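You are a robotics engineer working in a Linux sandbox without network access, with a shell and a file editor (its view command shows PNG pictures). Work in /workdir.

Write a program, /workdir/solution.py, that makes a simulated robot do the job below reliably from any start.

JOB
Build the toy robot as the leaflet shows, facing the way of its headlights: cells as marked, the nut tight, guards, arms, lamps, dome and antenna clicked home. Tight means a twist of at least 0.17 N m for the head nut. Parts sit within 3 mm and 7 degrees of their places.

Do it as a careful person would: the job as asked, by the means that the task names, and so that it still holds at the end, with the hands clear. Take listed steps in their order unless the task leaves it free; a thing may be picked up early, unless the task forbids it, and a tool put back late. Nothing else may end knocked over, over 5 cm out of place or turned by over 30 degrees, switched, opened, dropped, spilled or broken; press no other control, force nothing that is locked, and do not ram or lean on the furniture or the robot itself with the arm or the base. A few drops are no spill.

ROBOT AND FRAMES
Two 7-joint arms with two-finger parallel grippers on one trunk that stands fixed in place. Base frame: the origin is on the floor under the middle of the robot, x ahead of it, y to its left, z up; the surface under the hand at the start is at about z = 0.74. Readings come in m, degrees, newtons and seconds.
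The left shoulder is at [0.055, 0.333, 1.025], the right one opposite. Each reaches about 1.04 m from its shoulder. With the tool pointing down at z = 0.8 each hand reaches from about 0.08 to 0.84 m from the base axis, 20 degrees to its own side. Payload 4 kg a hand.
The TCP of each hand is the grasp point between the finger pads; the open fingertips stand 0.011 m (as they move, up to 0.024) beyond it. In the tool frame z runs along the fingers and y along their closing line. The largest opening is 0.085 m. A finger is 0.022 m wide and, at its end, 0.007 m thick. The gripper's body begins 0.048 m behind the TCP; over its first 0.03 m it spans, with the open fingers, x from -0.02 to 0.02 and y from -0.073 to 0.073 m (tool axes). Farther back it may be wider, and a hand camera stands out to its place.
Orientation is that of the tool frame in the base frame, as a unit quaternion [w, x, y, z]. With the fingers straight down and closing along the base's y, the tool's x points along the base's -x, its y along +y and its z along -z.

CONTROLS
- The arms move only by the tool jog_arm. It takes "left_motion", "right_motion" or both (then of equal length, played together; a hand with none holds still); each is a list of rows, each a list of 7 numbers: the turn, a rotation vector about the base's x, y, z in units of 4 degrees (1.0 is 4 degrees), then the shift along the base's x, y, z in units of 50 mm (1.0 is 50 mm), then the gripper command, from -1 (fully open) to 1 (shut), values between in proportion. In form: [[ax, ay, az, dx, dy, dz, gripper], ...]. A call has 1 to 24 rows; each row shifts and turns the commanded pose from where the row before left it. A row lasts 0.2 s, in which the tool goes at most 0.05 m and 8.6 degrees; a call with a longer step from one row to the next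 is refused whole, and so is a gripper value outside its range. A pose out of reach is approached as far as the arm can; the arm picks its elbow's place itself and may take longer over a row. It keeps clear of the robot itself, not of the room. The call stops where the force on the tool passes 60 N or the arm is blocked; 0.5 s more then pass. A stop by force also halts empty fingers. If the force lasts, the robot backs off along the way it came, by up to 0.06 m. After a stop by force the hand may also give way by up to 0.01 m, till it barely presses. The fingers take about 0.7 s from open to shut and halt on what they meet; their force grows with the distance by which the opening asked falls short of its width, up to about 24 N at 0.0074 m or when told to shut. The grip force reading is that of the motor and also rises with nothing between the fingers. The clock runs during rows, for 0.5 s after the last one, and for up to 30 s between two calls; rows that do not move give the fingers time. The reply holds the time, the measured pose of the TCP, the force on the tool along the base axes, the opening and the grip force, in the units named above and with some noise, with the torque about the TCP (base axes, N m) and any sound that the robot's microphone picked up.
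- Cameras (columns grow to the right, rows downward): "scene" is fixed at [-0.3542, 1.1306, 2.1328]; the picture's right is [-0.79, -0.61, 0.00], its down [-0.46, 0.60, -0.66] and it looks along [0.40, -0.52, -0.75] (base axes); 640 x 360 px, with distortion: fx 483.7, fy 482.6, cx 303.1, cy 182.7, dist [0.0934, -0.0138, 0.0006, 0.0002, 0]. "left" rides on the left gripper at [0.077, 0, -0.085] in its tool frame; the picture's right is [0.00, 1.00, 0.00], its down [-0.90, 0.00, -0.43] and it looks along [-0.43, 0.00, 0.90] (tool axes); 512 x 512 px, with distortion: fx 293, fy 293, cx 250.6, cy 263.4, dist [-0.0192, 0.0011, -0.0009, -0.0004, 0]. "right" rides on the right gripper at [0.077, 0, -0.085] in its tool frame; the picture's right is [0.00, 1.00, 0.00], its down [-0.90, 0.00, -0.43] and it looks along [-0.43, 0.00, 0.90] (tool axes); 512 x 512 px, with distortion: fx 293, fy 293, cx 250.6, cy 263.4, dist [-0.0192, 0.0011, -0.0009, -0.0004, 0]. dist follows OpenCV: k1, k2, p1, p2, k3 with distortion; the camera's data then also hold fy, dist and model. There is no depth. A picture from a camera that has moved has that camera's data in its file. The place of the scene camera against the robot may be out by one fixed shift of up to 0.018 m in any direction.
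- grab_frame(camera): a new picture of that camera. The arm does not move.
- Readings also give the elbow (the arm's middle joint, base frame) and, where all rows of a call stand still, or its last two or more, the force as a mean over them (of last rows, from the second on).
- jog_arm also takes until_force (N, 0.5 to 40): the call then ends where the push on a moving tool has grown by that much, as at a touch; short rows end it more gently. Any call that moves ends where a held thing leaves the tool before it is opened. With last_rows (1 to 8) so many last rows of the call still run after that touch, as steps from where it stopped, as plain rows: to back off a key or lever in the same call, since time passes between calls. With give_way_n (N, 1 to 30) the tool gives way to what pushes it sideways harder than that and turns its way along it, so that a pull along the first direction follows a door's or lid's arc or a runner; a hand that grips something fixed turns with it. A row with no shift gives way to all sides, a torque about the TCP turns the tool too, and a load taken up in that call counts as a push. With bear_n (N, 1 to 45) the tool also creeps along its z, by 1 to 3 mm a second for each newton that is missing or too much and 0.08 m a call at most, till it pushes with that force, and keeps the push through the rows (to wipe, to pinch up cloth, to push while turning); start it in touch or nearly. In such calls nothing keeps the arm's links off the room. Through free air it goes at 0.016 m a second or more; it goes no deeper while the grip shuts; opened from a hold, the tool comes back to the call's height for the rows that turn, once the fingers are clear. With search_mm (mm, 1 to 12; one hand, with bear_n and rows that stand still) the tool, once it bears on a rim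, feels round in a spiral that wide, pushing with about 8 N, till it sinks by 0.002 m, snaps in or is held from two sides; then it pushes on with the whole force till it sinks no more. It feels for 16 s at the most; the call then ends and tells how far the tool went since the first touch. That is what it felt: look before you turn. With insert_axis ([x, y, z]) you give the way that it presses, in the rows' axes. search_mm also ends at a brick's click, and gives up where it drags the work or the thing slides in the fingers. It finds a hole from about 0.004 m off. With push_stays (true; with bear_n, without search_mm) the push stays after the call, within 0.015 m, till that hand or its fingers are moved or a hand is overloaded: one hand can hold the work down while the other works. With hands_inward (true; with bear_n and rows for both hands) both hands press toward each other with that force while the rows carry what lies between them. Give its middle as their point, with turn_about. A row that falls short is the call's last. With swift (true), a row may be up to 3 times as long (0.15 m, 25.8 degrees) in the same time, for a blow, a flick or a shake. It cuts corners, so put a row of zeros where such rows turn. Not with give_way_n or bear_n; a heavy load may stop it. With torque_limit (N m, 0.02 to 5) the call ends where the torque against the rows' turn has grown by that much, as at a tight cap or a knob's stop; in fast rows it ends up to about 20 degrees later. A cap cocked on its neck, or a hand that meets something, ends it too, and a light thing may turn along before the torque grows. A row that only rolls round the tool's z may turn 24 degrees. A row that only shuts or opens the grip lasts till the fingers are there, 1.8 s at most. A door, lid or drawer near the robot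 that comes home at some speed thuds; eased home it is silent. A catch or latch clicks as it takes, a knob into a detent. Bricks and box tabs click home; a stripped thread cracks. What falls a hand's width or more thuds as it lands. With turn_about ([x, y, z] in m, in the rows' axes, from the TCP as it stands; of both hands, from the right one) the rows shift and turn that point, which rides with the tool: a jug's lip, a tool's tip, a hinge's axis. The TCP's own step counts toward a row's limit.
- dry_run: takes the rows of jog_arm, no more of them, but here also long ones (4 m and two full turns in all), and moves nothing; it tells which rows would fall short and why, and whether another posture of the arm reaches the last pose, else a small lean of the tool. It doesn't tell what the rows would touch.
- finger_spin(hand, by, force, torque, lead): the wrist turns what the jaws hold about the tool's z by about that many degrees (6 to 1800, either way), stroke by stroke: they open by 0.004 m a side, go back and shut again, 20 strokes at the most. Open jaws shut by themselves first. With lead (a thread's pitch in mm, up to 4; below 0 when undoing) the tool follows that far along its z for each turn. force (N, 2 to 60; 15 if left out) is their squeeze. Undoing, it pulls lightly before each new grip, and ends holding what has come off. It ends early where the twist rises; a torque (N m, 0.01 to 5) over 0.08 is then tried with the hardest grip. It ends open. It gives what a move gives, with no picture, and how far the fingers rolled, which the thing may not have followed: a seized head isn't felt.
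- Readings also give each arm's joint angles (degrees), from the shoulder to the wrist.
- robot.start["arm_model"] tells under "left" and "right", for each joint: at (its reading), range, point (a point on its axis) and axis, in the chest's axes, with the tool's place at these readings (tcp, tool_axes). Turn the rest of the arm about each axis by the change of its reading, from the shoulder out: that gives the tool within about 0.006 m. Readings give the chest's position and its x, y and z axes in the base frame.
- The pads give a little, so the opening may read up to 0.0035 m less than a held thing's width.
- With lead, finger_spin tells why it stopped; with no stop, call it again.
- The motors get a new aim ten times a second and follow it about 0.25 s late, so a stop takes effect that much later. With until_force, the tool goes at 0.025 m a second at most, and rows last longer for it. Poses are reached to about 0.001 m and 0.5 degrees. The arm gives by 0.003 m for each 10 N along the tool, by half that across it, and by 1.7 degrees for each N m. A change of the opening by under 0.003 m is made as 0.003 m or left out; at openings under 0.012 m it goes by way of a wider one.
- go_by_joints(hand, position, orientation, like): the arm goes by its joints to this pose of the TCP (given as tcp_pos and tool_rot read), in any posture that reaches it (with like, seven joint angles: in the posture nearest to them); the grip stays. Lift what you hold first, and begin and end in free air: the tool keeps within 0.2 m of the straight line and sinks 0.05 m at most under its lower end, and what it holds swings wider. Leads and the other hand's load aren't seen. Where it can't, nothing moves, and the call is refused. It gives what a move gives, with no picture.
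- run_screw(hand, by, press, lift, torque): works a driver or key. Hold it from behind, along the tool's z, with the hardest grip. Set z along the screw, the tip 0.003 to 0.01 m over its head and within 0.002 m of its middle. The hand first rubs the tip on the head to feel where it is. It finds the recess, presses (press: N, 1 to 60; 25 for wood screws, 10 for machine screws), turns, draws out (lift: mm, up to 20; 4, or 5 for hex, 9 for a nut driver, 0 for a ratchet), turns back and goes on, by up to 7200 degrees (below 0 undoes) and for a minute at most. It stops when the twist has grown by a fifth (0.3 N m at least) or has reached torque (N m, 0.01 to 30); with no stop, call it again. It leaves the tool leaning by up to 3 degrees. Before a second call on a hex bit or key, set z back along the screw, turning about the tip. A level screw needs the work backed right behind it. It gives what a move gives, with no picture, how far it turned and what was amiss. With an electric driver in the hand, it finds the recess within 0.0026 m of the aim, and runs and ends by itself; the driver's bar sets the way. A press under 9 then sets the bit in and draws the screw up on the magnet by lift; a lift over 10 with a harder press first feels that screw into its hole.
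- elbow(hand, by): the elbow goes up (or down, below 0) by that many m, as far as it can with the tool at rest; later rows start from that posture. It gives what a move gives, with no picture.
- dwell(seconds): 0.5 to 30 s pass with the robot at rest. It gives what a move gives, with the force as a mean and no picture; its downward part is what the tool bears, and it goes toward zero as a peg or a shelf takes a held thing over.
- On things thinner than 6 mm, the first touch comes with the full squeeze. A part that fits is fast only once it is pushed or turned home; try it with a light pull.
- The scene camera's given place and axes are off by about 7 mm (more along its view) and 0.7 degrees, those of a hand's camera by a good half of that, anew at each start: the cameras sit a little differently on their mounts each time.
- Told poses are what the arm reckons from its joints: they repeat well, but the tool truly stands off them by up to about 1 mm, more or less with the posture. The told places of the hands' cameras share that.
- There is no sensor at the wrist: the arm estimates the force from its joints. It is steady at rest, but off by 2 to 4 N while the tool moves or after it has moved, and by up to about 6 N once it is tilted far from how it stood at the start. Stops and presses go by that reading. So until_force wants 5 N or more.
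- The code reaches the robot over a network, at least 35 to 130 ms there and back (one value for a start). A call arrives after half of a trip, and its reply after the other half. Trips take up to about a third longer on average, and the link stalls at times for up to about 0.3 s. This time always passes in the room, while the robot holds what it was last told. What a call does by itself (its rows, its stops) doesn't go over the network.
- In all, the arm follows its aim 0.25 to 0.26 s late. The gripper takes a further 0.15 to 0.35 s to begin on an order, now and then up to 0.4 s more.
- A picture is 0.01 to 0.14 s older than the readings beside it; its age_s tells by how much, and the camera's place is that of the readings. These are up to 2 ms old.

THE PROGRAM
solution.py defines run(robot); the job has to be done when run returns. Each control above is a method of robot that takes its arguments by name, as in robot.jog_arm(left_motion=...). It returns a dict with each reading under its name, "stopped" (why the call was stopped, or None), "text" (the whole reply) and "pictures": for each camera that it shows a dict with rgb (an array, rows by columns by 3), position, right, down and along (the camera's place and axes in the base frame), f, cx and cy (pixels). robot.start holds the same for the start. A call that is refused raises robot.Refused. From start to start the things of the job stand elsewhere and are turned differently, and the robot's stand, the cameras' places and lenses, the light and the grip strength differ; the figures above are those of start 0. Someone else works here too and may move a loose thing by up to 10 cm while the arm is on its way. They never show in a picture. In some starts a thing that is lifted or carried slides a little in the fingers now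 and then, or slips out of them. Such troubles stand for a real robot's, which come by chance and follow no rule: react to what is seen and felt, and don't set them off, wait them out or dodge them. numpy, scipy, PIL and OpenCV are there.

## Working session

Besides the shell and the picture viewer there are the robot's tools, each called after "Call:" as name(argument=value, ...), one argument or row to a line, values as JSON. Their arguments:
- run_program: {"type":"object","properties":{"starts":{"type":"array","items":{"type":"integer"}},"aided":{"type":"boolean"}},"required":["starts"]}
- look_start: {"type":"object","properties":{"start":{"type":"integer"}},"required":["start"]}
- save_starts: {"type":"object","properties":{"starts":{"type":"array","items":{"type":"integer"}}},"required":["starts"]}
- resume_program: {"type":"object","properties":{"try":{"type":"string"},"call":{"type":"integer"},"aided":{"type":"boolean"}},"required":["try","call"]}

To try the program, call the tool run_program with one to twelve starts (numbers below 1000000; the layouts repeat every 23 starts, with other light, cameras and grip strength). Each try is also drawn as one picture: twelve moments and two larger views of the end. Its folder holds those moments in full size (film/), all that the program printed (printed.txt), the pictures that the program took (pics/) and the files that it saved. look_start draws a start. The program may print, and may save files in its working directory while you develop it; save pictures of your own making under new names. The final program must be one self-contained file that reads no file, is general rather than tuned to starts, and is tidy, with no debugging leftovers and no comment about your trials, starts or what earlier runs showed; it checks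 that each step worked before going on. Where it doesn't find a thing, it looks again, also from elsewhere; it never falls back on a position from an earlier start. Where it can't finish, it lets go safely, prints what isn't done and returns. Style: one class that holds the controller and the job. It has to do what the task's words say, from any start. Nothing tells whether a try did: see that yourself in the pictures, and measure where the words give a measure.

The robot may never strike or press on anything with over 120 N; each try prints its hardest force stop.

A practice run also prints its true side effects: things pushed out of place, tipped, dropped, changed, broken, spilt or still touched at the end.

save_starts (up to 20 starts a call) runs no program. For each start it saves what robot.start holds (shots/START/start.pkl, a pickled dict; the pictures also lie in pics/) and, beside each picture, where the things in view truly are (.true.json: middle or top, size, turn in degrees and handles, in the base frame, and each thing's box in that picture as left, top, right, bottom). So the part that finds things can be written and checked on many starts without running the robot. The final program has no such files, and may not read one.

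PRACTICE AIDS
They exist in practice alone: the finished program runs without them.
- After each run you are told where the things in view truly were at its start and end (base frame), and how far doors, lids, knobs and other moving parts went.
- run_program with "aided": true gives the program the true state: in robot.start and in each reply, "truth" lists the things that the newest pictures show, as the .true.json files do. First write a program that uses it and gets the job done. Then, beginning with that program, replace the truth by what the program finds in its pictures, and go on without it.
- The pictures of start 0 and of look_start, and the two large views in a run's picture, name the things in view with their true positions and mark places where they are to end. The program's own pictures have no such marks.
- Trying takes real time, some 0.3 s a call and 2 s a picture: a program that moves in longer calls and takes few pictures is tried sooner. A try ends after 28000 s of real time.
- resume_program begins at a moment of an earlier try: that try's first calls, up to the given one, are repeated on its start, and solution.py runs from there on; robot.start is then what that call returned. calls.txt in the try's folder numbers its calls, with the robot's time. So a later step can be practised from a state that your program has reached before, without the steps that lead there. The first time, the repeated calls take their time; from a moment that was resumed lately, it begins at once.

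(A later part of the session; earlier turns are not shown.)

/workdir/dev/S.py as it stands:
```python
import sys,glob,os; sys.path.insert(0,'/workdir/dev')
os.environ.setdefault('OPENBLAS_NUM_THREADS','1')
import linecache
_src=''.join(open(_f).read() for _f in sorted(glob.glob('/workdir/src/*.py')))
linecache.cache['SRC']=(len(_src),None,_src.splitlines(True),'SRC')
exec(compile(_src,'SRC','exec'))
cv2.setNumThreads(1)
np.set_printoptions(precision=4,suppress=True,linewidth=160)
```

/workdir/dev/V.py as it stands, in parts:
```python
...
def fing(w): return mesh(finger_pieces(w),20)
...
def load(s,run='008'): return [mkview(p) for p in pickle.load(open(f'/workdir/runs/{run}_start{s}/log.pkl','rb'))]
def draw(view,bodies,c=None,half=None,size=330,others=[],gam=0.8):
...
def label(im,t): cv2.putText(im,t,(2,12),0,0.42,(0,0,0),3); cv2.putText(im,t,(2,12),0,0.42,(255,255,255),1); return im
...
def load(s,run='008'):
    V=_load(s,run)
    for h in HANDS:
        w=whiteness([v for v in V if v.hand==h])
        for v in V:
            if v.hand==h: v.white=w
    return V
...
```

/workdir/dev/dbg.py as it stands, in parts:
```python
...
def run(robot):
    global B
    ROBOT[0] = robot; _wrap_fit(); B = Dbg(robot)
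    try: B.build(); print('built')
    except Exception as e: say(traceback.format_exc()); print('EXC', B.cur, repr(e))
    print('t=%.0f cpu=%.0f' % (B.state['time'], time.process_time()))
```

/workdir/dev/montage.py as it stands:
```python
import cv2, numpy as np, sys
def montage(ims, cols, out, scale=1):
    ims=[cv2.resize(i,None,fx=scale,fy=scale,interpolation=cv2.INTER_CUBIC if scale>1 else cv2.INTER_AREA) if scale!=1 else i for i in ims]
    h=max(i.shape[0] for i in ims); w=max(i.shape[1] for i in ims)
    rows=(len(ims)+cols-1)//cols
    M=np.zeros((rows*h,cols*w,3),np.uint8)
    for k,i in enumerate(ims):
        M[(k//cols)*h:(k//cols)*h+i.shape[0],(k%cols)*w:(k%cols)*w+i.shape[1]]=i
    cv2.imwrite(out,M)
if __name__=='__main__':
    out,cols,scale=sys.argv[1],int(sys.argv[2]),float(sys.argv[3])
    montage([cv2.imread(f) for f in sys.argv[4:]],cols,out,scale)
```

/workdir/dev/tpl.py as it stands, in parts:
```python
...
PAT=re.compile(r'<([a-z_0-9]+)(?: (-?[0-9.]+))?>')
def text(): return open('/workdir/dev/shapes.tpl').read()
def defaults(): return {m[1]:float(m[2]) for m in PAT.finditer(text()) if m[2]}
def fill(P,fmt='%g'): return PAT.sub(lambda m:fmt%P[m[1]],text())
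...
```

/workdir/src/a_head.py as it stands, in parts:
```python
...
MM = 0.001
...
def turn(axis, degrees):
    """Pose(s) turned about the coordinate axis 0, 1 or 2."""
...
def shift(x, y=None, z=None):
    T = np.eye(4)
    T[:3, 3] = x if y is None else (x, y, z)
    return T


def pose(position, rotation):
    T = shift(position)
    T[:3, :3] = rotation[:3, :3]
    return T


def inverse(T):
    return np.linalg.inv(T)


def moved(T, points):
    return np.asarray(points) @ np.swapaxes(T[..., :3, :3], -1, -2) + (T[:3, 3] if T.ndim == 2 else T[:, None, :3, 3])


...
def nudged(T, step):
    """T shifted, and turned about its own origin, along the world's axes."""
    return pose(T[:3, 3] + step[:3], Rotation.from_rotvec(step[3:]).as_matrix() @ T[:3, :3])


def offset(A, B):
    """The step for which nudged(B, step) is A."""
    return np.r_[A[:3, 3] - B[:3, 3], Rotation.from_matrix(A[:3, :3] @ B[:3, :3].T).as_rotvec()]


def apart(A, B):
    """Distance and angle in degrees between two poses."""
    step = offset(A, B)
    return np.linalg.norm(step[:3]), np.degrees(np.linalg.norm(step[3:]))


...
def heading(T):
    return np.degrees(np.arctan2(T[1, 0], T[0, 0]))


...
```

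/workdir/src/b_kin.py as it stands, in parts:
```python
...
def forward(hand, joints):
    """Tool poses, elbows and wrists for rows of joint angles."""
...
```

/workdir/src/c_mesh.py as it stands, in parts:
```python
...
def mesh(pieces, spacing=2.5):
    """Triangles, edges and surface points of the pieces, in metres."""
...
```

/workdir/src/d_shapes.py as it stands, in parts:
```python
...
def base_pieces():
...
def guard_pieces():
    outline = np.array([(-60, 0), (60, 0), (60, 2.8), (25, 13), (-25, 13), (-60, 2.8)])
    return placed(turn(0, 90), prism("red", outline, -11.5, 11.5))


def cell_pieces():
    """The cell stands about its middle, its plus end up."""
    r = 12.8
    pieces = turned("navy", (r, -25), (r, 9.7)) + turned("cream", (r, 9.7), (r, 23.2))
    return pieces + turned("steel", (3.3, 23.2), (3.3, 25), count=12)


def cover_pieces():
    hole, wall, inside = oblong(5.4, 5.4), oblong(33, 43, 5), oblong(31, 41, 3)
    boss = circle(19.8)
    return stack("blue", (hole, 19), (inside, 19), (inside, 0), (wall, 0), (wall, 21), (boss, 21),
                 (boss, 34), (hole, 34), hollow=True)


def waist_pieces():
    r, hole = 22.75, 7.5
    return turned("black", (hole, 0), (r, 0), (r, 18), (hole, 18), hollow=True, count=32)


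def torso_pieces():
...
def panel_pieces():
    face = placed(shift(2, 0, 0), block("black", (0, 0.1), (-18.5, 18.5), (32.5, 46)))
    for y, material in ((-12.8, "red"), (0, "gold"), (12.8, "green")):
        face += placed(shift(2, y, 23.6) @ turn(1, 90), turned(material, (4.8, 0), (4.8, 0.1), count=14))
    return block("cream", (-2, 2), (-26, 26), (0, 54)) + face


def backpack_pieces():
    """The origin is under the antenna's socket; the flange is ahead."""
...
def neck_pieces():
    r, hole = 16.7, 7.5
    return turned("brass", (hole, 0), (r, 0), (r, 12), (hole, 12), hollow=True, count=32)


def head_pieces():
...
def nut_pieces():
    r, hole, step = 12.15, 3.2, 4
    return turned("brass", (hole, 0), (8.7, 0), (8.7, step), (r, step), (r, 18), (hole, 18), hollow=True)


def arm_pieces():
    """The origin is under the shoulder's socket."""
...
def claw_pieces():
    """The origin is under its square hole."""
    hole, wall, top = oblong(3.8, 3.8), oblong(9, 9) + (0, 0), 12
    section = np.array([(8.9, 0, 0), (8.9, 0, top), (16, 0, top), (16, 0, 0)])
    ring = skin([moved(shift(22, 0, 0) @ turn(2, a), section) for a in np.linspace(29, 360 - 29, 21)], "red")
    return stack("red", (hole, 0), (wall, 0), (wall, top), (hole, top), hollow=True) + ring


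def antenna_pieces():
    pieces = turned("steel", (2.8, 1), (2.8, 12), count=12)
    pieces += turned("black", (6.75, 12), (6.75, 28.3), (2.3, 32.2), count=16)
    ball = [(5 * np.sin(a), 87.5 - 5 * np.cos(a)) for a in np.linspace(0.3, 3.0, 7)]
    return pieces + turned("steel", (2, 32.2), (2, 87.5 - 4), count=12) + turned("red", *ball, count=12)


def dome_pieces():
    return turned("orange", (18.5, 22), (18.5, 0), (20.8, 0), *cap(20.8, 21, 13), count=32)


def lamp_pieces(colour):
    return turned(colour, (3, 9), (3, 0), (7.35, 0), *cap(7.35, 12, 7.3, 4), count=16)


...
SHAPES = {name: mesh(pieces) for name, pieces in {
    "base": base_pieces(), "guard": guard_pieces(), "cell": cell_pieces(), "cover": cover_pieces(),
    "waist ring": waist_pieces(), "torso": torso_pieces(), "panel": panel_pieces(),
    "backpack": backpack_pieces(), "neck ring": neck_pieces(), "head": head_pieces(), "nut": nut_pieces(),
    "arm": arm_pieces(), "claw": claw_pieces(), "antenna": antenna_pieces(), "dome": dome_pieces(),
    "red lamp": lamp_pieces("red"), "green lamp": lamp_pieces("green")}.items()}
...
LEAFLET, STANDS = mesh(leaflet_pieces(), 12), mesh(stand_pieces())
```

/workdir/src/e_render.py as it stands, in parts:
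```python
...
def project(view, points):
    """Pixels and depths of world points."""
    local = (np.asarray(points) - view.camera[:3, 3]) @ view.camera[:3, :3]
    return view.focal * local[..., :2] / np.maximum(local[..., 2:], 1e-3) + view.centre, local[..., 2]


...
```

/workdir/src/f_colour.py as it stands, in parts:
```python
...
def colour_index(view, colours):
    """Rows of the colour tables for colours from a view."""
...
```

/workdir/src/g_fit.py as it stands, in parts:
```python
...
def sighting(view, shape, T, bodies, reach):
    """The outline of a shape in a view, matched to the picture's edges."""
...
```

```bash
cd /workdir/dev; cat > vw.py <<'E'
from V import *
import glob,sys
def loadv(run,n,tag='*'):
    f=sorted(glob.glob(f'/workdir/runs/{run}/v{n:03d}_{tag}.pkl'))[0]; d=pickle.load(open(f,'rb'))
    v=Record(image=cv2.imread(f'/workdir/runs/{run}/v{n:03d}.png')[:,:,::-1].copy(),camera=d['camera'],tool=d['tool'],focal=d['focal'],centre=d['centre'],white=d['white'],hand=d['hand'],fingers=fing(round(d['width'],4)),slack=5e-5,width=d['width'])
    v.tones=colour_index(v,v.image).astype(np.int32); v.tag=d['tag']; v.parts=d['parts']; v.mat=d['fixtures'][1]; v.fix=[(LEAFLET,d['fixtures'][0]),(STANDS,v.mat)]
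    v.focus=[(n,T) for n,T,f in d['parts'] if f]; v.others=[(SHAPES[n],T) for n,T,f in d['parts'] if not f]
    return v
def show(run,n,half=None,size=400,at=None,plain=False):
    v=loadv(run,n); name,T=v.focus[0]; sh=SHAPES[name]
    c=moved(T,sh.centre if at is None else np.array(at)*MM)
    near=[(s,U) for s,U in v.others if np.linalg.norm(moved(U,s.centre)-c)<s.radius+(half or sh.radius)]
    im=draw(v,[(sh,T if not plain else shift(0,0,5)@T)]+([] if plain else near),c,half or sh.radius*1.3,size,gam=0.7)
    return label(im,f'{run[-7:]} v{n} {v.tag}')
def sheet(ims,name,cols=3):
    ims=ims+[ims[0]*0]*(-len(ims)%cols)
    cv2.imwrite(f'/workdir/view/{name}.png',np.vstack([np.hstack(ims[i:i+cols]) for i in range(0,len(ims),cols)]))
E
cat > t1.py <<'E'
from vw import *
sheet([show('010_start32',n,0.035,420,(8,0,5)) for n in (63,64,65)]+[show('010_start53',n,0.035,420,(8,0,5)) for n in (74,75,76)],'a')
E
./py t1.py; grep -A9 "== right arm" ../runs/010_start53/log.txt | cut -c1-170
```

```text
== right arm  #515 t=1050 cpu=82
  take arm right cost 1.4 lean 10/9 open 28 at [ 0.58 -0.19  0.75]
    v73 inspect True [-0.2 0.5 1.2 | -0.8 0.1 -0.4] m=0.69
  taken True w=18.0/16.8
    v74 held [-0.4 -0.3 1.1 | -0.5 0.3 0.6] m=0.63 n=171
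    v74 toy [-1.2 0.4 -0.9 | 0.0 0.1 0.0] m=0.52 parent [0.2 -0.3 0.7 | -0.3 -0.2 0.7] m=0.71
    v75 held [-0.0 0.7 -0.1 | 0.1 -0.1 -0.9] m=0.56 n=174
    v75 toy [0.6 -0.2 0.8 | 0.0 -0.0 0.0] m=0.51 parent [0.0 0.1 0.1 | -0.1 0.4 -0.2] m=0.58
  inserted True height -1.6 F [-3.8 -0.9  3. ]
      #544 t=1096 jog_arm {'bear_n': 22}  F=[ 1.  -0.7  1.9] Tq=[ 0.02 -0.03 -0.2 ] z=862.1 w=18.0 | 
```

View /workdir/view/a.png

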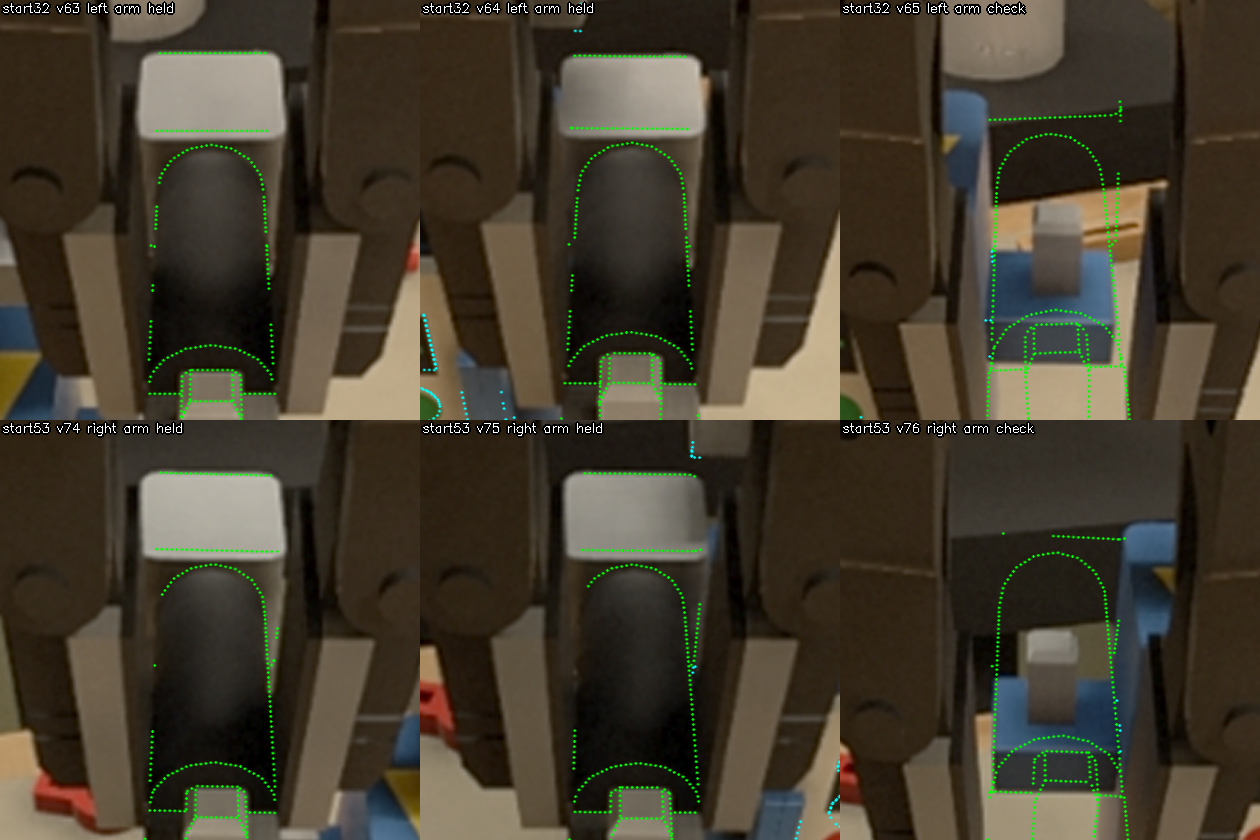

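View /workdir/runs/010_start57/film.png

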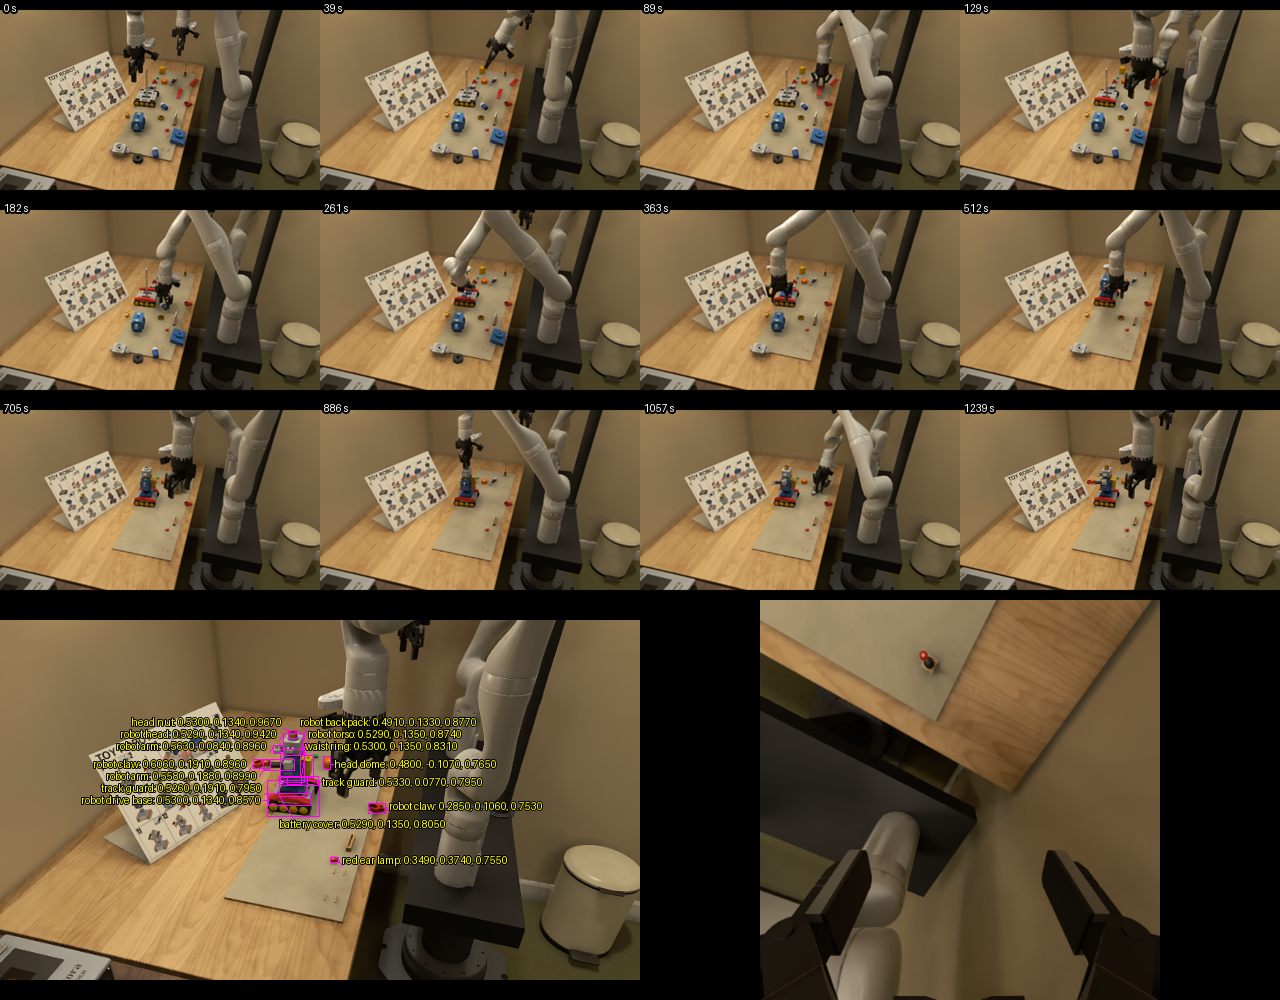

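```bash
cd /workdir/dev; ls -t *.py | head -30 | tr '\n' ' '; cat tpl.py; grep -n -A9 "def arm_pieces" shapes.tpl; grep -c . ../runs/010_start57/calls.txt; sed -n 460,462p ../runs/010_start57/calls.txt | cut -c1-300; grep -l leant ../runs/010*/*.txt; cat > t2.py <<'E'
from vw import *
import json
for r in (32,35,48,51,53,57):
    v=loadv(f'010_start{r}',12); print(r,v.mat[:3,3],heading(v.mat))
print(forward('right',np.array([33.0, -14.9, 25.7, 111.5, 7.0, 82.3, 20.7]))[1:])
seen={}
for f in glob.glob('/workdir/shots/*/pics/*.true.json'):
    d=json.load(open(f)); d=d if isinstance(d,list) else d.get('things',d)
    for t in d:
        seen.setdefault(t['name'],t.get('size'))
print(seen)
E
./py t2.py
```

```text
t1.py vw.py lg.py dbg.py r1.py p1.py lab2.py tr.py V.py d1.py cmp.py dims.py c1.py gmm.py plotc.py lab.py orth2.py S.py ikfit.py dims0.py tpl.py ortho.py ba.py X.py build.py crops.py lib.py geo.py tab.py montage.py import re,json,os
PAT=re.compile(r'<([a-z_0-9]+)(?: (-?[0-9.]+))?>')
def text(): return open('/workdir/dev/shapes.tpl').read()
def defaults(): return {m[1]:float(m[2]) for m in PAT.finditer(text()) if m[2]}
def fill(P,fmt='%g'): return PAT.sub(lambda m:fmt%P[m[1]],text())
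def setvals(**kw):
    t=PAT.sub(lambda m:'<%s %g>'%(m[1],kw[m[1]]) if m[2] and m[1] in kw else m[0],text())
    open('/workdir/dev/shapes.tpl','w').write(t); write()
def write(): open('/workdir/src/d_shapes.py','w').write(fill(defaults()))
if __name__=='__main__': write()
109:def arm_pieces():
110-    """The origin is under the shoulder's socket."""
111-    hole, cube, peg = oblong(4.3, 4.3), oblong(<r_c 11>, <r_c>, <r_r 2>), oblong(<r_peg 3.5>, <r_peg>)
112-    pieces = stack("grey", (hole, 14), (hole, 0), (cube, 0), (cube, <r_h 21.2>))
113-    pieces += placed(shift(0, 0, <r_z 10.4>) @ turn(1, 90), turned("black", (<r_br 8.4>, <r_c>), (<r_br>, <r_w0 54>), count=16))
114-    pieces += block("grey", (<r_w0>, <r_w1 74>), (-<r_wy 8.8>, <r_wy>), (<r_wb 0>, <r_wt 10>))
115-    return pieces + placed(shift(<r_px 65>, 0, 0), stack("grey", (peg, <r_wt>), (peg, <r_ph 21.2>), (0.7 * peg, <r_ph> + 2)))
116-
117-
118-def claw_pieces():
587
460 886.2 s finger_spin
461 952.0 s finger_spin
462 953.2 s jog_arm
../runs/010_start57/log.txtTraceback (most recent call last):
  File "/workdir/dev/t2.py", line 4, in <module>
    v=loadv(f'010_start{r}',12); print(r,v.mat[:3,3],heading(v.mat))
  File "/workdir/dev/vw.py", line 4, in loadv
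    f=sorted(glob.glob(f'/workdir/runs/{run}/v{n:03d}_{tag}.pkl'))[0]; d=pickle.load(open(f,'rb'))
      ~~~~~~~~~~~~~~~~~~~~~~~~~~~~~~~~~~~~~~~~~~~~~~~~~~~~~~~~~~~~^^^
IndexError: list index out of range
```

```bash
cd /workdir/dev; sed -i "s/,12); print/,13); print/" t2.py; ./py t2.py; cat dims.py; cat shapes.tpl | sed -n 1,135p | grep -o '<[a-z_0-9]* [-0-9.]*>' | tr '\n' ' '
```

```text
32 [0.428  0.1395 0.7478] 0.022019699932573373
35 [0.3768 0.0202 0.7478] 0.5143698468796023
48 [0.5289 0.1402 0.7479] 0.08128278084775183
51 [0.3785 0.039  0.7478] 0.10552156016891454
53 [0.5283 0.041  0.7479] 0.08771270376471535
57 [0.4292 0.1345 0.7478] 0.4071696876048008
(array([[-0.0244, -0.3987,  1.4317]]), array([[ 0.2813, -0.3376,  1.3895]]))
{'robot drive base': [0.136, 0.128, 0.218], 'round cell': [0.05, 0.026, 0.026], 'battery cover': [0.086, 0.066, 0.034], 'waist ring': [0.046, 0.046, 0.018], 'robot torso': [0.126, 0.062, 0.068], 'chest panel': [0.052, 0.004, 0.054], 'robot backpack': [0.036, 0.029, 0.05], 'neck ring': [0.034, 0.034, 0.012], 'robot head': [0.09, 0.046, 0.044], 'robot claw': [0.032, 0.046, 0.012], 'track guard': [0.023, 0.12, 0.013], 'head nut': [0.025, 0.025, 0.018], 'robot arm': [0.022, 0.085, 0.023], 'red ear lamp': [0.015, 0.015, 0.02]}
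from dims0 import *
import tpl
FUN={'base':'base_pieces()','guard':'guard_pieces()','cell':'cell_pieces()','cover':'cover_pieces()','waist ring':'waist_pieces()','torso':'torso_pieces()','panel':'panel_pieces()','backpack':'backpack_pieces()','neck ring':'neck_pieces()','head':'head_pieces()','nut':'nut_pieces()','arm':'arm_pieces()','claw':'claw_pieces()','antenna':'antenna_pieces()','dome':'dome_pieces()','green lamp':'lamp_pieces("green")','grip':'finger_pieces(%g)'}
def pieces(name,P,w=0.085):
    g=dict(globals()); exec(tpl.fill(P,'%.9f').split('SHAPES =')[0],g); f=FUN[name]
    return eval(f%w if '%' in f else f,g)
def keys(name):
    t=tpl.text(); i=t.index('def '+FUN[name].split('(')[0]); j=t.index('\n\n\n',i)
    return [m[1] for m in tpl.PAT.finditer(t[i:j]) if m[2]]
def gmeasure(view,o,T,reach):
    uv=project(view,moved(T,o.points))[0]; ts=np.arange(-reach-1,reach+1.01,0.5); tan=o.normal[:,::-1]*(1,-1)
    prof=0
    for k in (-1,0,1):
        g=(uv[:,None]+ts[:,None]*o.normal[:,None]+k*tan[:,None]).astype(np.float32)
        prof=prof+cv2.remap(view.image,g[...,0],g[...,1],cv2.INTER_CUBIC)/3
    G=np.linalg.norm(prof[:,3:]-prof[:,:-3],axis=2)/1.5; tt=(ts[3:]+ts[:-3])/2
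    peak=(G[:,1:-1]>=G[:,2:])&(G[:,1:-1]>=G[:,:-2])
    sc=np.sqrt(G[:,1:-1])*peak*np.exp(-.5*(tt[1:-1]/reach)**2); i=sc.argmax(1)+1; r=np.arange(len(i))
    a,b,c=G[r,i-1],G[r,i],G[r,i+1]
    t=tt[i]+0.25*(a-c)/np.minimum(a-2*b+c,-1e-6)
    return uv+np.clip(t,-reach-1,reach+1)[:,None]*o.normal,(sc.max(1)>0)*b**2/(b**2+64)*np.where(o.plain,1,0.35)
def jac(view,o,T):
    W=moved(T,o.points); uv,z=project(view,W); R=view.camera[:3,:3]
    n=o.normal*view.focal
    g=(np.c_[n,-np.sum(o.normal*(uv-view.centre),1)]/z[:,None])@R.T
    return uv,W,g
def fitdims(name,groups,P,free=None,reaches=(6,4,3,2,1.5,1.5),sig=1.5,freeze=(),verbose=True):
    # groups: [pose, views, prior sigma(6), occluders]
    ks=[k for k in keys(name) if k not in freeze] if free is None else free
    P=dict(P); P0=dict(P); nv=sum(len(g[1]) for g in groups); N=len(ks)+6*len(groups)+6*nv
    T0=[g[0].copy() for g in groups]; C0=[[v.camera.copy() for v in g[1]] for g in groups]
    for reach in reaches:
      for rep in range(2):
        H=np.zeros((N,N)); b=np.zeros(N); iv=0; R=[]; cache={}
        for gi,g in enumerate(groups):
            T=g[0]; pi=len(ks)+6*gi
            for vi,v in enumerate(g[1]):
                w_=v.opening if name=='grip' else 0
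                if w_ not in cache:
                    sh=mesh(pieces(name,P,w_),8); D=[]
                    for k in ks:
                        pts=np.concatenate([p[0] for p in pieces(name,{**P,k:P[k]+0.01},w_)])*MM
                        d=(pts-sh.points)/0.01 if len(pts)==len(sh.points) else 0*sh.points
                        d[np.linalg.norm(d,axis=1)>5*MM]=0; D.append(d)
                    cache[w_]=sh,np.array(D).reshape(len(ks),-1,3) if ks else np.zeros((0,len(sh.points),3))
                sh,D=cache[w_]
                ci=len(ks)+6*len(groups)+6*iv; iv+=1
                Tv=v.tool@T if g[4] else T
                oth=list(g[3])+([] if name=='grip' else [(mesh(finger_pieces(v.opening),20),v.tool)])
                o=outline(v,sh,Tv,oth,2)
                s=np.array([.0004]*3+[.001]*3)*(0.01 if g[4] else 1); H[ci:ci+6,ci:ci+6]+=np.diag(1/s**2); b[ci:ci+6]+=offset(C0[gi][vi],v.camera)/s**2
                if o is None: continue
                tgt,w=gmeasure(v,o,Tv,reach); uv,W,gr=jac(v,o,Tv); r=np.sum((tgt-uv)*o.normal,1)
                w=w/(1+(r/(reach/3))**2)**2; R.append(r[w>0.2])
                J=np.zeros((len(r),N)); dP=(1-o.share)*D[:,o.edges[:,0]]+o.share*D[:,o.edges[:,1]]
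                J[:,:len(ks)]=np.einsum('knj,nj->nk',dP,gr@Tv[:3,:3])
                A=v.tool[:3,:3] if g[4] else np.eye(3)
                J[:,pi:pi+6]=np.c_[gr@A,np.cross(W-Tv[:3,3],gr)@A]; J[:,ci:ci+6]=-np.c_[gr,np.cross(W-v.camera[:3,3],gr)]
                H+=J.T@(J*w[:,None])/0.7**2; b+=J.T@(w*r)/0.7**2
            s=np.array(g[2]); H[pi:pi+6,pi:pi+6]+=np.diag(1/s**2); b[pi:pi+6]+=offset(T0[gi],T)/s**2
        for i,k in enumerate(ks):
            s=sig if reach<5 else 0.05; H[i,i]+=1/s**2; b[i]+=(P0[k]-P[k])/s**2
        x=np.linalg.solve(H,b); iv=0
        for i,k in enumerate(ks): P[k]+=x[i]
        for gi,g in enumerate(groups):
            g[0]=nudged(g[0],x[len(ks)+6*gi:][:6])
            for v in g[1]: v.camera=nudged(v.camera,x[len(ks)+6*len(groups)+6*iv:][:6]); iv+=1
    sd=np.sqrt(np.diag(np.linalg.inv(H)))
    if verbose: print(name,'rms %.2f'%np.concatenate(R).std(),' '.join('%s=%.2f%s'%(k,P[k],'' if sd[i]<.15 else '(%.1f)'%sd[i]) for i,k in enumerate(ks)),[(np.round(g[0][:3,3],4),round(heading(g[0]),1)) for g in groups[:1]])
    return P
FLAT=[.01,.01,1e-5,1e-4,1e-4,.2]; FREE=[.01]*3+[.3]*3
if __name__=='__main__':
    tpl.setvals(i_f=10,i_t=24,i_bz=84,h_h=39,r_w1=73.5)
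    P=tpl.defaults(); ims=[]
    INIT['dome']=(shift(0.339,-0.16,0.745)@turn(1,-22),INIT['dome'][1]); INIT['green lamp']=(shift(-.007,.002,0)@INIT['green lamp'][0],INIT['green lamp'][1])
    INIT['antenna']=(at(0.412,-0.352,0.748,0),[19,16,17,18]); INIT['arm']=(shift(-.002,.002,0)@INIT['arm'][0],INIT['arm'][1])
    for n,(T,ix) in INIT.items():
        if len(sys.argv)>1 and n not in sys.argv[1:]: continue
        T=T.copy()
        if n in('arm',): T[2,3]=0.748
        g=[T,[mkview(L[i]) for i in ix],FREE if n in('dome','green lamp') else [.01,.01,1e-5,.05,.05,.2] if n in('antenna','panel') else FLAT,[],False]
        if n=='panel': g[3]=[(mesh(block('hand',(-8,8),(-32,32),(0,14))),T)]
        if n=='antenna': g[3]=[(mesh(block('hand',(-8,8),(-8,8),(0,9))),T)]
        P=fitdims(n,[g],P,reaches=(10,6,4,3,2,1.5,1.5))
        sh=mesh(pieces(n,P)); INIT[n]=(g[0],ix)
        for v in g[1][:2]: ims.append(draw(v,[(sh,g[0])],half=0.1 if n=='base' else None,c=T[:3,3]+[0,0,.03] if n=='base' else None,size=245))
    pickle.dump((P,INIT),open('dims1.pkl','wb'))
    montage(ims,8,'../view/a.png')
<deck 40> <bay_y 23> <bay_l 25.75> <bay_w 13.4> <hull_l 55> <hull_w 45> <bay_floor 28> <fender 68> <rib_l 15> <rib_w 3.9> <rib_y 57> <rib_h 46.4> <track_l 64> <track_o 67.8> <track_i 46.4> <light_y 26> <light_z 25> <light_r 8> <light_h 5.3> <mark_w 1.95> <mark_l 8> <mark_x 41> <mast 5> <mast_h 206.5> <mast_t 208> <stud 3> <g_end 2.8> <g_flat 25> <g_h 13> <g_w 11.5> <cell_r 12.8> <cell_band 9.7> <cell_end 23.2> <nub 3.3> <c_hole 5.4> <c_x 33> <c_y 43> <c_r 5> <boss 19.8> <c_h 21> <c_top 34> <w_r 22.75> <w_hole 7.5> <w_h 18> <t_hole 5.4> <t_x 23> <t_y 39> <t_r 5> <t_h 68> <t_shelf 44> <t_sx 11.8> <t_sy 63> <t_sb 36> <t_peg 4.5> <t_py 52> <t_ph 56.2> <a_tip 17.8> <a_y 28> <a_tail -4.8> <a_w 7>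 <f_in 26.7> <f_out 30> <f_lip 23.2> <f_bot 8> <f_top 50> <b_in 18.7> <b_out 22> <b_lip 15> <b_bot 8> <b_top 50> <t_lipo 30.8> <t_lipi 28> <p_sw 18.5> <p_sb 32.5> <p_st 46> <p_by 12.8> <p_bz 23.6> <p_br 4.8> <p_w 26> <p_h 54> <k_h 50> <k_hole 3.2> <k_x 10> <k_y 18> <k_r 4> <k_c 0> <k_fi 15> <k_ny 13.5> <k_fo 19> <k_fy 18> <n_r 16.7> <n_hole 7.5> <n_h 12> <h_hole 5.4> <h_x 23> <h_y 27> <h_r 5> <h_h 38> <h_top 44> <h_ear 23.5> <h_ri 14.5> <h_ro 17.1> <h_ex 8.8> <h_ey 45> <h_eb 14> <h_py 37> <h_pr 2.3> <h_ph 32> <e_in 4> <e_out 18> <e_b 20> <e_t 30> <v_y 22> <v_b 5> <v_t 34> <u_r 12.15> <u_hole 3.2> <u_step 4> <u_s 8.7> <u_h 18> <r_c 11> <r_r 2> <r_peg 3.5> <r_h 21.2> <r_z 10.4> <r_br 8.4> <r_w0 54> <r_w1 74> <r_wy 8.8> <r_wb 0> <r_wt 10> <r_px 65> <r_ph 21.2> <l_hole 3.8> <l_x 9> <l_y 9> <l_c 0> <l_h 12> <l_ri 8.9> <l_ro 16> <l_cx 22> <l_a 29> <i_p 2.8> <i_0 1> <i_f 12> <i_r 6.75> <i_t 28.3> <i_cr 2.3> <i_c 32.2> <i_br 5> <i_bz 87.5> <i_rod 2> <d_i 18.5> <d_r 20.8> <d_w 21> <d_h 13> 
```

```bash
cd /workdir/dev; grep -E "arm|claw" ../runs/010_start48/log.txt | cut -c1-150; cat > t1.py <<'E'
from vw import *
sheet([show('010_start32',62,0.05,420),show('010_start57',67,0.05,420),show('010_start48',59,0.05,420),show('010_start48',67,0.05,420),show('010_start48',72,0.04,420),show('010_start57',83,0.04,420)],'a')
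E
./py t1.py
```

```text
      #57 t=113 jog_arm {'bear_n': 22}  F=[-5.9  2.5 22.3] Tq=[-0.05  0.21 -0.25] z=818.7 w=22.8 | 
      #65 t=130 jog_arm {'bear_n': 30}  F=[-9.1  1.4 29.9] Tq=[ 0.1   0.59 -0.19] z=825.8 w=0.0 | heard: snap
      #96 t=179 jog_arm {'bear_n': 22}  F=[-7.9 -8.  22.8] Tq=[-0.05  0.24  0.02] z=817.4 w=22.8 | 
      #107 t=206 jog_arm {'bear_n': 30}  F=[-8.9  4.9 30.3] Tq=[-0.59  0.57 -0.27] z=826.4 w=0.0 | 
      #192 t=336 jog_arm {'until_force': 12} row 8 (left hand): touch F=[ 2.3 -1.3  0.1] Tq=[-0.16  0.24 -0.28] z=962.4 w=65.5 | 
      #194 t=340 jog_arm {'until_force': 8} row 10 (left hand): touch F=[ 1.5 -1.9  3.2] Tq=[-0.02  0.31 -0.36] z=951.2 w=65.5 | 
      #196 t=342 jog_arm {}  F=[0.6 0.2 1.2] Tq=[ 0.    0.11 -0.14] z=951.7 w=72.0 | heard: thud
      #403 t=691 jog_arm {'until_force': 6} row 4 (left hand): touch F=[2.  0.5 2.1] Tq=[-0.09  0.39 -0.32] z=996.0 w=24.5 | 
      #405 t=693 jog_arm {'bear_n': 5, 'torque_limit': 0.15} row 3 (left hand): the torque grew by the amount asked; the commanded pose is now the mea
== left arm  #414 t=888 cpu=44
  take arm left cost 1.8 lean 9/9 open 28 at [ 0.63 -0.12  0.75]
      #443 t=934 jog_arm {'bear_n': 22}  F=[ 1.7  2.3 17.1] Tq=[-0.83  0.1  -0.26] z=901.0 w=18.0 | 
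  v62 CHECK left arm False [-0.1 0.6 5.5 | 0.5 2.0 -0.0] m=0.67
  v63 CHECK left arm False [-0.5 0.4 2.9 | 0.0 2.8 -0.0] m=0.69
== right arm  #449 t=942 cpu=49
  take arm right cost 4.3 lean 40/46 open 22 at [ 0.66 -0.19  0.75]
      #476 t=990 jog_arm {'bear_n': 22}  F=[-5.7  0.1 22.3] Tq=[-0.3  -0.06 -0.27] z=908.5 w=17.3 | 
      #477 t=992 jog_arm {}  F=[-4.4  2.5  1.6] Tq=[-0.37 -0.23  0.02] z=908.3 w=22.1 | heard: snap
  v67 CHECK right arm True [-0.9 0.3 -0.2 | -0.6 -0.8 1.0] m=0.73
== left claw  #480 t=996 cpu=51
  take claw left cost 2.2 lean 1/3 open 43 at [ 0.51 -0.17  0.75]
  v72 CHECK left claw True [-0.2 -0.3 0.2 | -0.1 1.1 -0.2] m=0.69
== right claw  #519 t=1054 cpu=54
  take claw left cost 4.7 lean 5/18 open 29 at [ 0.68 -0.    0.74]
== right claw  #538 t=1087 cpu=56
  take claw left cost 2.4 lean 0/1 open 43 at [0.44 0.04 0.75]
      #563 t=1127 jog_arm {'until_force': 6} row 5 (left hand): touch F=[ 3.3  0.2 -0.1] Tq=[-0.08  0.15 -0.23] z=931.2 w=31.7 | 
  v80 CHECK right claw True [0.4 -0.2 1.3 | -0.0 2.8 0.1] m=0.72
```

View /workdir/view/a.png

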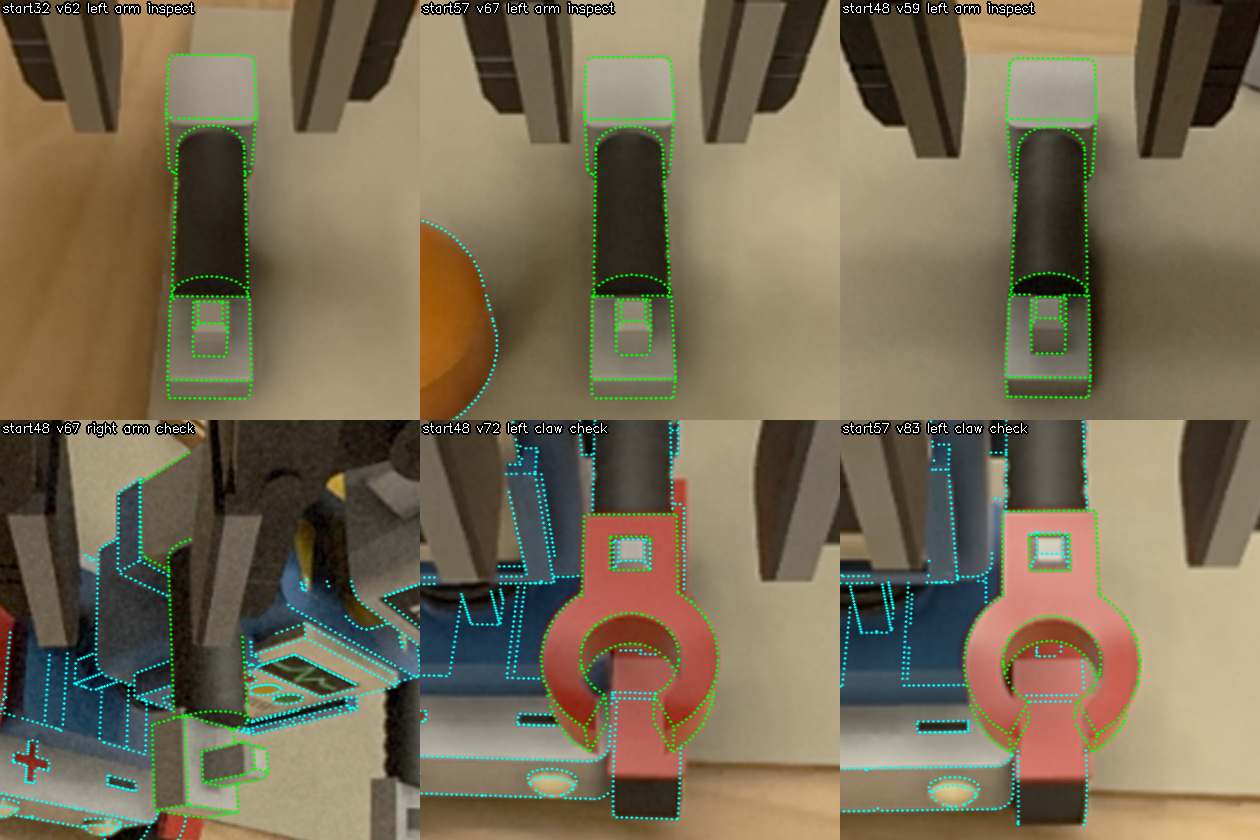

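```bash
cd /workdir/dev; cat > dims2.py <<'E'
from vw import *
import tpl,re,os
FUN={'base':'base_pieces()','guard':'guard_pieces()','cell':'cell_pieces()','cover':'cover_pieces()','waist ring':'waist_pieces()','torso':'torso_pieces()','panel':'panel_pieces()','backpack':'backpack_pieces()','neck ring':'neck_pieces()','head':'head_pieces()','nut':'nut_pieces()','arm':'arm_pieces()','claw':'claw_pieces()','antenna':'antenna_pieces()','dome':'dome_pieces()','green lamp':'lamp_pieces("green")'}
def pieces(name,P):
    g=dict(globals()); exec(tpl.fill(P,'%.9f').split('SHAPES =')[0],g); return eval(FUN[name],g)
def keys(name):
    t=tpl.text(); i=t.index('def '+FUN[name].split('(')[0]); j=t.index('\n\n\n',i)
    return [m[1] for m in tpl.PAT.finditer(t[i:j]) if m[2]]
def collect(name,runs,maxd=0.26,per=7):
    groups=[]
    for run in runs:
        G=[]
        for f in sorted(glob.glob(f'/workdir/runs/{run}/v*.pkl')):
            d=pickle.load(open(f,'rb')); n=int(os.path.basename(f)[1:4]); tag=d['tag'].split()[-1]
            for k,(nm,T,foc) in enumerate(d['parts']):
                if nm!=name: continue
                c=moved(T,SHAPES[name].middle); loc=moved(inverse(d['camera']),c); dist=np.linalg.norm(loc)
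                if dist>maxd or loc[2]<0.03 or np.abs(loc[:2]/loc[2]).max()>0.75: continue
                held=foc and tag=='held'
                g=None if held else next((g for g in G if not g['held'] and apart(g['T'],T)[0]<0.004),None)
                if g is None: g=dict(T=T,held=held,views=[]); G.append(g)
                if foc: g['T']=T
                g['views'].append((dist-0.1*foc,run,n,tag,k))
        groups+=G
    out=[]
    for g in groups:
        vs=[]
        for _,run,n,tag,k in sorted(g['views'])[:per]:
            v=loadv(run,n,tag); v.tones=None; v.occ=v.fix+[(SHAPES[nm],T) for j,(nm,T,_) in enumerate(v.parts) if j!=k]; v.n=(run,n)
            e=sighting(v,SHAPES[name],g['T'],v.occ,3)
            if e is not None and len(e.trust)>30 and np.mean(e.trust>0.3)>0.45: vs.append(v)
        if not vs: continue
        T=g['T']; flat=abs(T[2,3]-0.748)<0.002 and T[2,2]>0.9995 and not g['held']
        if flat: T=pose(np.r_[T[:2,3],0.7479],turn(2,heading(T)))
        out.append(Record(T=T,views=vs,s=np.array([.01,.01,2e-4,2e-3,2e-3,.2] if flat and name!='arm' else [.003]*3+[.05]*3),held=g['held']))
    return out
def refit(name,groups,P,reaches=(3,3,2,2,1.5,1.5),sig=1.0,freeze=()):
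    ks=[k for k in keys(name) if k not in freeze]; P=dict(P); P0=dict(P); K=len(ks)
    for g in groups: g.T0=g.T.copy()
    for reach in reaches:
        sh=mesh(pieces(name,P),8); D=[]
        for k in ks:
            pts=np.concatenate([p[0] for p in pieces(name,{**P,k:P[k]+0.01})])*MM
            d=(pts-sh.points)/0.01 if len(pts)==len(sh.points) else 0*sh.points
            d[np.linalg.norm(d,axis=1)>5*MM]=0; D.append(d)
        D=np.array(D); N=K+6*len(groups); H=np.zeros((N,N)); b=np.zeros(N); R=[]
        for gi,g in enumerate(groups):
            ix=np.r_[:K,K+6*gi:K+6*gi+6]
            for v in g.views:
                o=sighting(v,sh,g.T,v.occ,reach)
                if o is None: continue
                W=moved(g.T,o.points); uv,z=project(v,W); r=np.sum((o.found-uv)*o.normal,1)
                gr=(np.c_[o.normal*v.focal,-np.sum(o.normal*(uv-v.centre),1)]/z[:,None])@v.camera[:3,:3].T
                dP=(1-o.share)*D[:,o.edges[:,0]]+o.share*D[:,o.edges[:,1]]
                J=np.c_[np.einsum('knj,nj->nk',dP,gr@g.T[:3,:3]),gr,np.cross(W-g.T[:3,3],gr),gr*4e-4,np.cross(W-v.camera[:3,3],gr)*1e-3]
                w=o.trust/(1+(r/(reach/2.5))**2)**2; R.append(r[o.trust>0.3]); w=w/0.5**2/(1+w.sum()/150)
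                A=J.T@(J*w[:,None]); c=J.T@(w*r); th=A[:-6,-6:]@np.linalg.inv(A[-6:,-6:]+np.eye(6))
                H[np.ix_(ix,ix)]+=A[:-6,:-6]-th@A[-6:,:-6]; b[ix]+=c[:-6]-th@c[-6:]
            H[ix[K:],ix[K:]]+=1/g.s**2; b[ix[K:]]+=offset(g.T0,g.T)/g.s**2
        for i,k in enumerate(ks): H[i,i]+=1/sig**2; b[i]+=(P0[k]-P[k])/sig**2
        x=np.linalg.solve(H,b)
        for i,k in enumerate(ks): P[k]+=x[i]
        for gi,g in enumerate(groups): g.T=nudged(g.T,x[K+6*gi:][:6])
    sd=np.sqrt(np.diag(np.linalg.inv(H))); R=np.concatenate(R)
    print(name,len(groups),sum(len(g.views) for g in groups),'in %.2f'%np.mean(np.abs(R)<1),' '.join('%s %g>%.2f%s'%(k,P0[k],P[k],'' if sd[i]<.15 else '(%.1f)'%sd[i]) for i,k in enumerate(ks)),flush=True)
    return P
RUNS=['010_start%d'%s for s in (32,48,53,57)]
FREEZE={'arm':('r_c',),'base':('hull_l',),'torso':('t_y',),'claw':('l_x','l_c'),'backpack':('k_c',),'head':('h_x',),'cover':('c_x',)}
if __name__=='__main__':
    for name in sys.argv[1:]:
        G=collect(name,RUNS if name not in('base','guard') else RUNS[:3]); P=refit(name,G,tpl.defaults(),freeze=FREEZE.get(name,())); pickle.dump(P,open(f'P_{name}.pkl','wb'))
E
(./py dims2.py arm claw antenna "green lamp" nut dome "neck ring" cell > o1.txt 2>&1 &  ./py dims2.py head torso backpack panel cover guard "waist ring" base > o2.txt 2>&1; wait); cat o1.txt o2.txt
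```

```text
arm 32 68 in 0.86 r_r 2>2.81 r_peg 3.5>3.50 r_h 21.2>21.00 r_z 10.4>10.57 r_br 8.4>8.46 r_w0 54>53.49 r_w1 74>73.38 r_wy 8.8>8.87 r_wb 0>0.61 r_wt 10>10.12 r_px 65>64.61 r_ph 21.2>21.40
claw 31 50 in 0.85 l_hole 3.8>3.69 l_y 9>9.01 l_h 12>11.89 l_ri 8.9>8.93 l_ro 16>16.05 l_cx 22>22.29 l_a 29>28.79
antenna 7 11 in 0.88 i_p 2.8>2.73 i_0 1>1.83(0.4) i_f 12>13.09(0.3) i_r 6.75>6.77 i_t 28.3>29.13(0.3) i_cr 2.3>2.10 i_c 32.2>32.34(0.3) i_br 5>4.98 i_bz 87.5>87.98(0.2) i_rod 2>1.94
green lamp 10 21 in 0.91 m_i 3>2.82(0.3) m_r 7.35>7.06 m_w 12>12.49 m_h 7.3>6.73(0.2)
nut 21 38 in 0.83 u_r 12.15>12.28 u_hole 3.2>3.27 u_step 4>3.14 u_s 8.7>8.78 u_h 18>17.13
dome 10 17 in 0.93 d_i 18.5>18.50(1.0) d_r 20.8>20.73 d_w 21>21.12(0.2) d_h 13>12.88(0.2)
neck ring 16 25 in 0.90 n_r 16.7>16.75 n_hole 7.5>7.56 n_h 12>11.97
cell 33 43 in 0.92 cell_r 12.8>12.82 cell_band 9.7>9.69 cell_end 23.2>22.94 nub 3.3>3.15(0.2)
head 14 32 in 0.80 h_hole 5.4>5.36 h_y 27>27.10 h_r 5>5.15 h_h 38>37.75 h_top 44>43.61 h_ear 23.5>23.11 h_ri 14.5>14.34 h_ro 17.1>17.28 h_ex 8.8>8.82 h_ey 45>44.91 h_eb 14>14.21 h_py 37>36.72 h_pr 2.3>2.60 h_ph 32>31.00 e_in 4>3.68(0.3) e_out 18>17.32(0.4) e_b 20>19.26(0.2) e_t 30>29.64(0.2) v_y 22>22.96 v_b 5>3.67(0.2) v_t 34>33.65
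torso 16 43 in 0.84 t_hole 5.4>5.36 t_x 23>22.96 t_r 5>5.31 t_h 68>68.06 t_shelf 44>43.60 t_sx 11.8>11.84 t_sy 63>62.92 t_sb 36>34.58 t_peg 4.5>4.51 t_py 52>51.99 t_ph 56.2>56.10 a_tip 17.8>17.46 a_y 28>28.06 a_tail -4.8>-5.05 a_w 7>7.15 f_in 26.7>26.69 f_out 30>30.04 f_lip 23.2>23.19 f_bot 8>8.50 f_top 50>49.67 b_in 18.7>18.24(0.2) b_out 22>21.97 b_lip 15>15.13 b_bot 8>8.20(0.2) b_top 50>49.86 t_lipo 30.8>30.70 t_lipi 28>27.81
backpack 19 42 in 0.91 k_h 50>49.74 k_hole 3.2>3.10 k_x 10>10.02 k_y 18>18.10 k_r 4>4.24 k_fi 15>14.85 k_ny 13.5>13.55 k_fo 19>19.03 k_fy 18>17.89
panel 15 24 in 0.97 p_sw 18.5>18.49 p_sb 32.5>32.08(0.2) p_st 46>45.96(0.3) p_by 12.8>12.85 p_bz 23.6>22.94(0.2) p_br 4.8>4.80 p_w 26>25.98 p_h 54>54.59(0.3)
cover 16 36 in 0.86 c_hole 5.4>5.34 c_y 43>42.95 c_r 5>5.16 boss 19.8>19.90 c_h 21>21.12 c_top 34>34.00
guard 27 61 in 0.96 g_end 2.8>3.07 g_flat 25>24.89 g_h 13>13.10 g_w 11.5>11.50
waist ring 16 29 in 0.86 w_r 22.75>22.80 w_hole 7.5>7.31 w_h 18>17.52
base 3 21 in 0.74 deck 40>40.77 bay_y 23>22.99 bay_l 25.75>25.78 bay_w 13.4>13.43 hull_w 45>45.16 bay_floor 28>28.77 fender 68>68.49 rib_l 15>14.79 rib_w 3.9>3.81 rib_y 57>57.24 rib_h 46.4>47.04 track_l 64>64.09 track_o 67.8>68.05 track_i 46.4>46.45 light_y 26>26.11 light_z 25>25.45(0.2) light_r 8>8.08 light_h 5.3>6.04 mark_w 1.95>1.89 mark_l 8>7.86 mark_x 41>41.00 mast 5>5.01 mast_h 206.5>206.50(1.0) mast_t 208>208.00(1.0) stud 3>3.00(1.0)
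```

```bash
cd /workdir/dev; cat > t1.py <<'E'
from vw import *
ims=[]
for run,a,b in (('010_start32',63,64),('010_start53',74,75),('010_start51',22,23)):
    A,B=(loadv(run,n,'held').image[::-1,::-1,::-1][20:320,110:410] for n in (a,b))
    g=lambda i:(255*(i/255.)**.7).astype(np.uint8)
    D=np.dstack([g(A)[...,1],g(B)[...,1],g(B)[...,1]])
    ims+=[cv2.resize(i,(420,420),interpolation=cv2.INTER_CUBIC) for i in (g(A),g(B),D)]
sheet(ims,'a')
E
./py t1.py
```

```text
Traceback (most recent call last):
  File "/workdir/dev/t1.py", line 4, in <module>
    A,B=(loadv(run,n,'held').image[::-1,::-1,::-1][20:320,110:410] for n in (a,b))
    ^^^
  File "/workdir/dev/t1.py", line 4, in <genexpr>
    A,B=(loadv(run,n,'held').image[::-1,::-1,::-1][20:320,110:410] for n in (a,b))
         ~~~~~^^^^^^^^^^^^^^
  File "/workdir/dev/vw.py", line 4, in loadv
    f=sorted(glob.glob(f'/workdir/runs/{run}/v{n:03d}_{tag}.pkl'))[0]; d=pickle.load(open(f,'rb'))
      ~~~~~~~~~~~~~~~~~~~~~~~~~~~~~~~~~~~~~~~~~~~~~~~~~~~~~~~~~~~~^^^
IndexError: list index out of range
```

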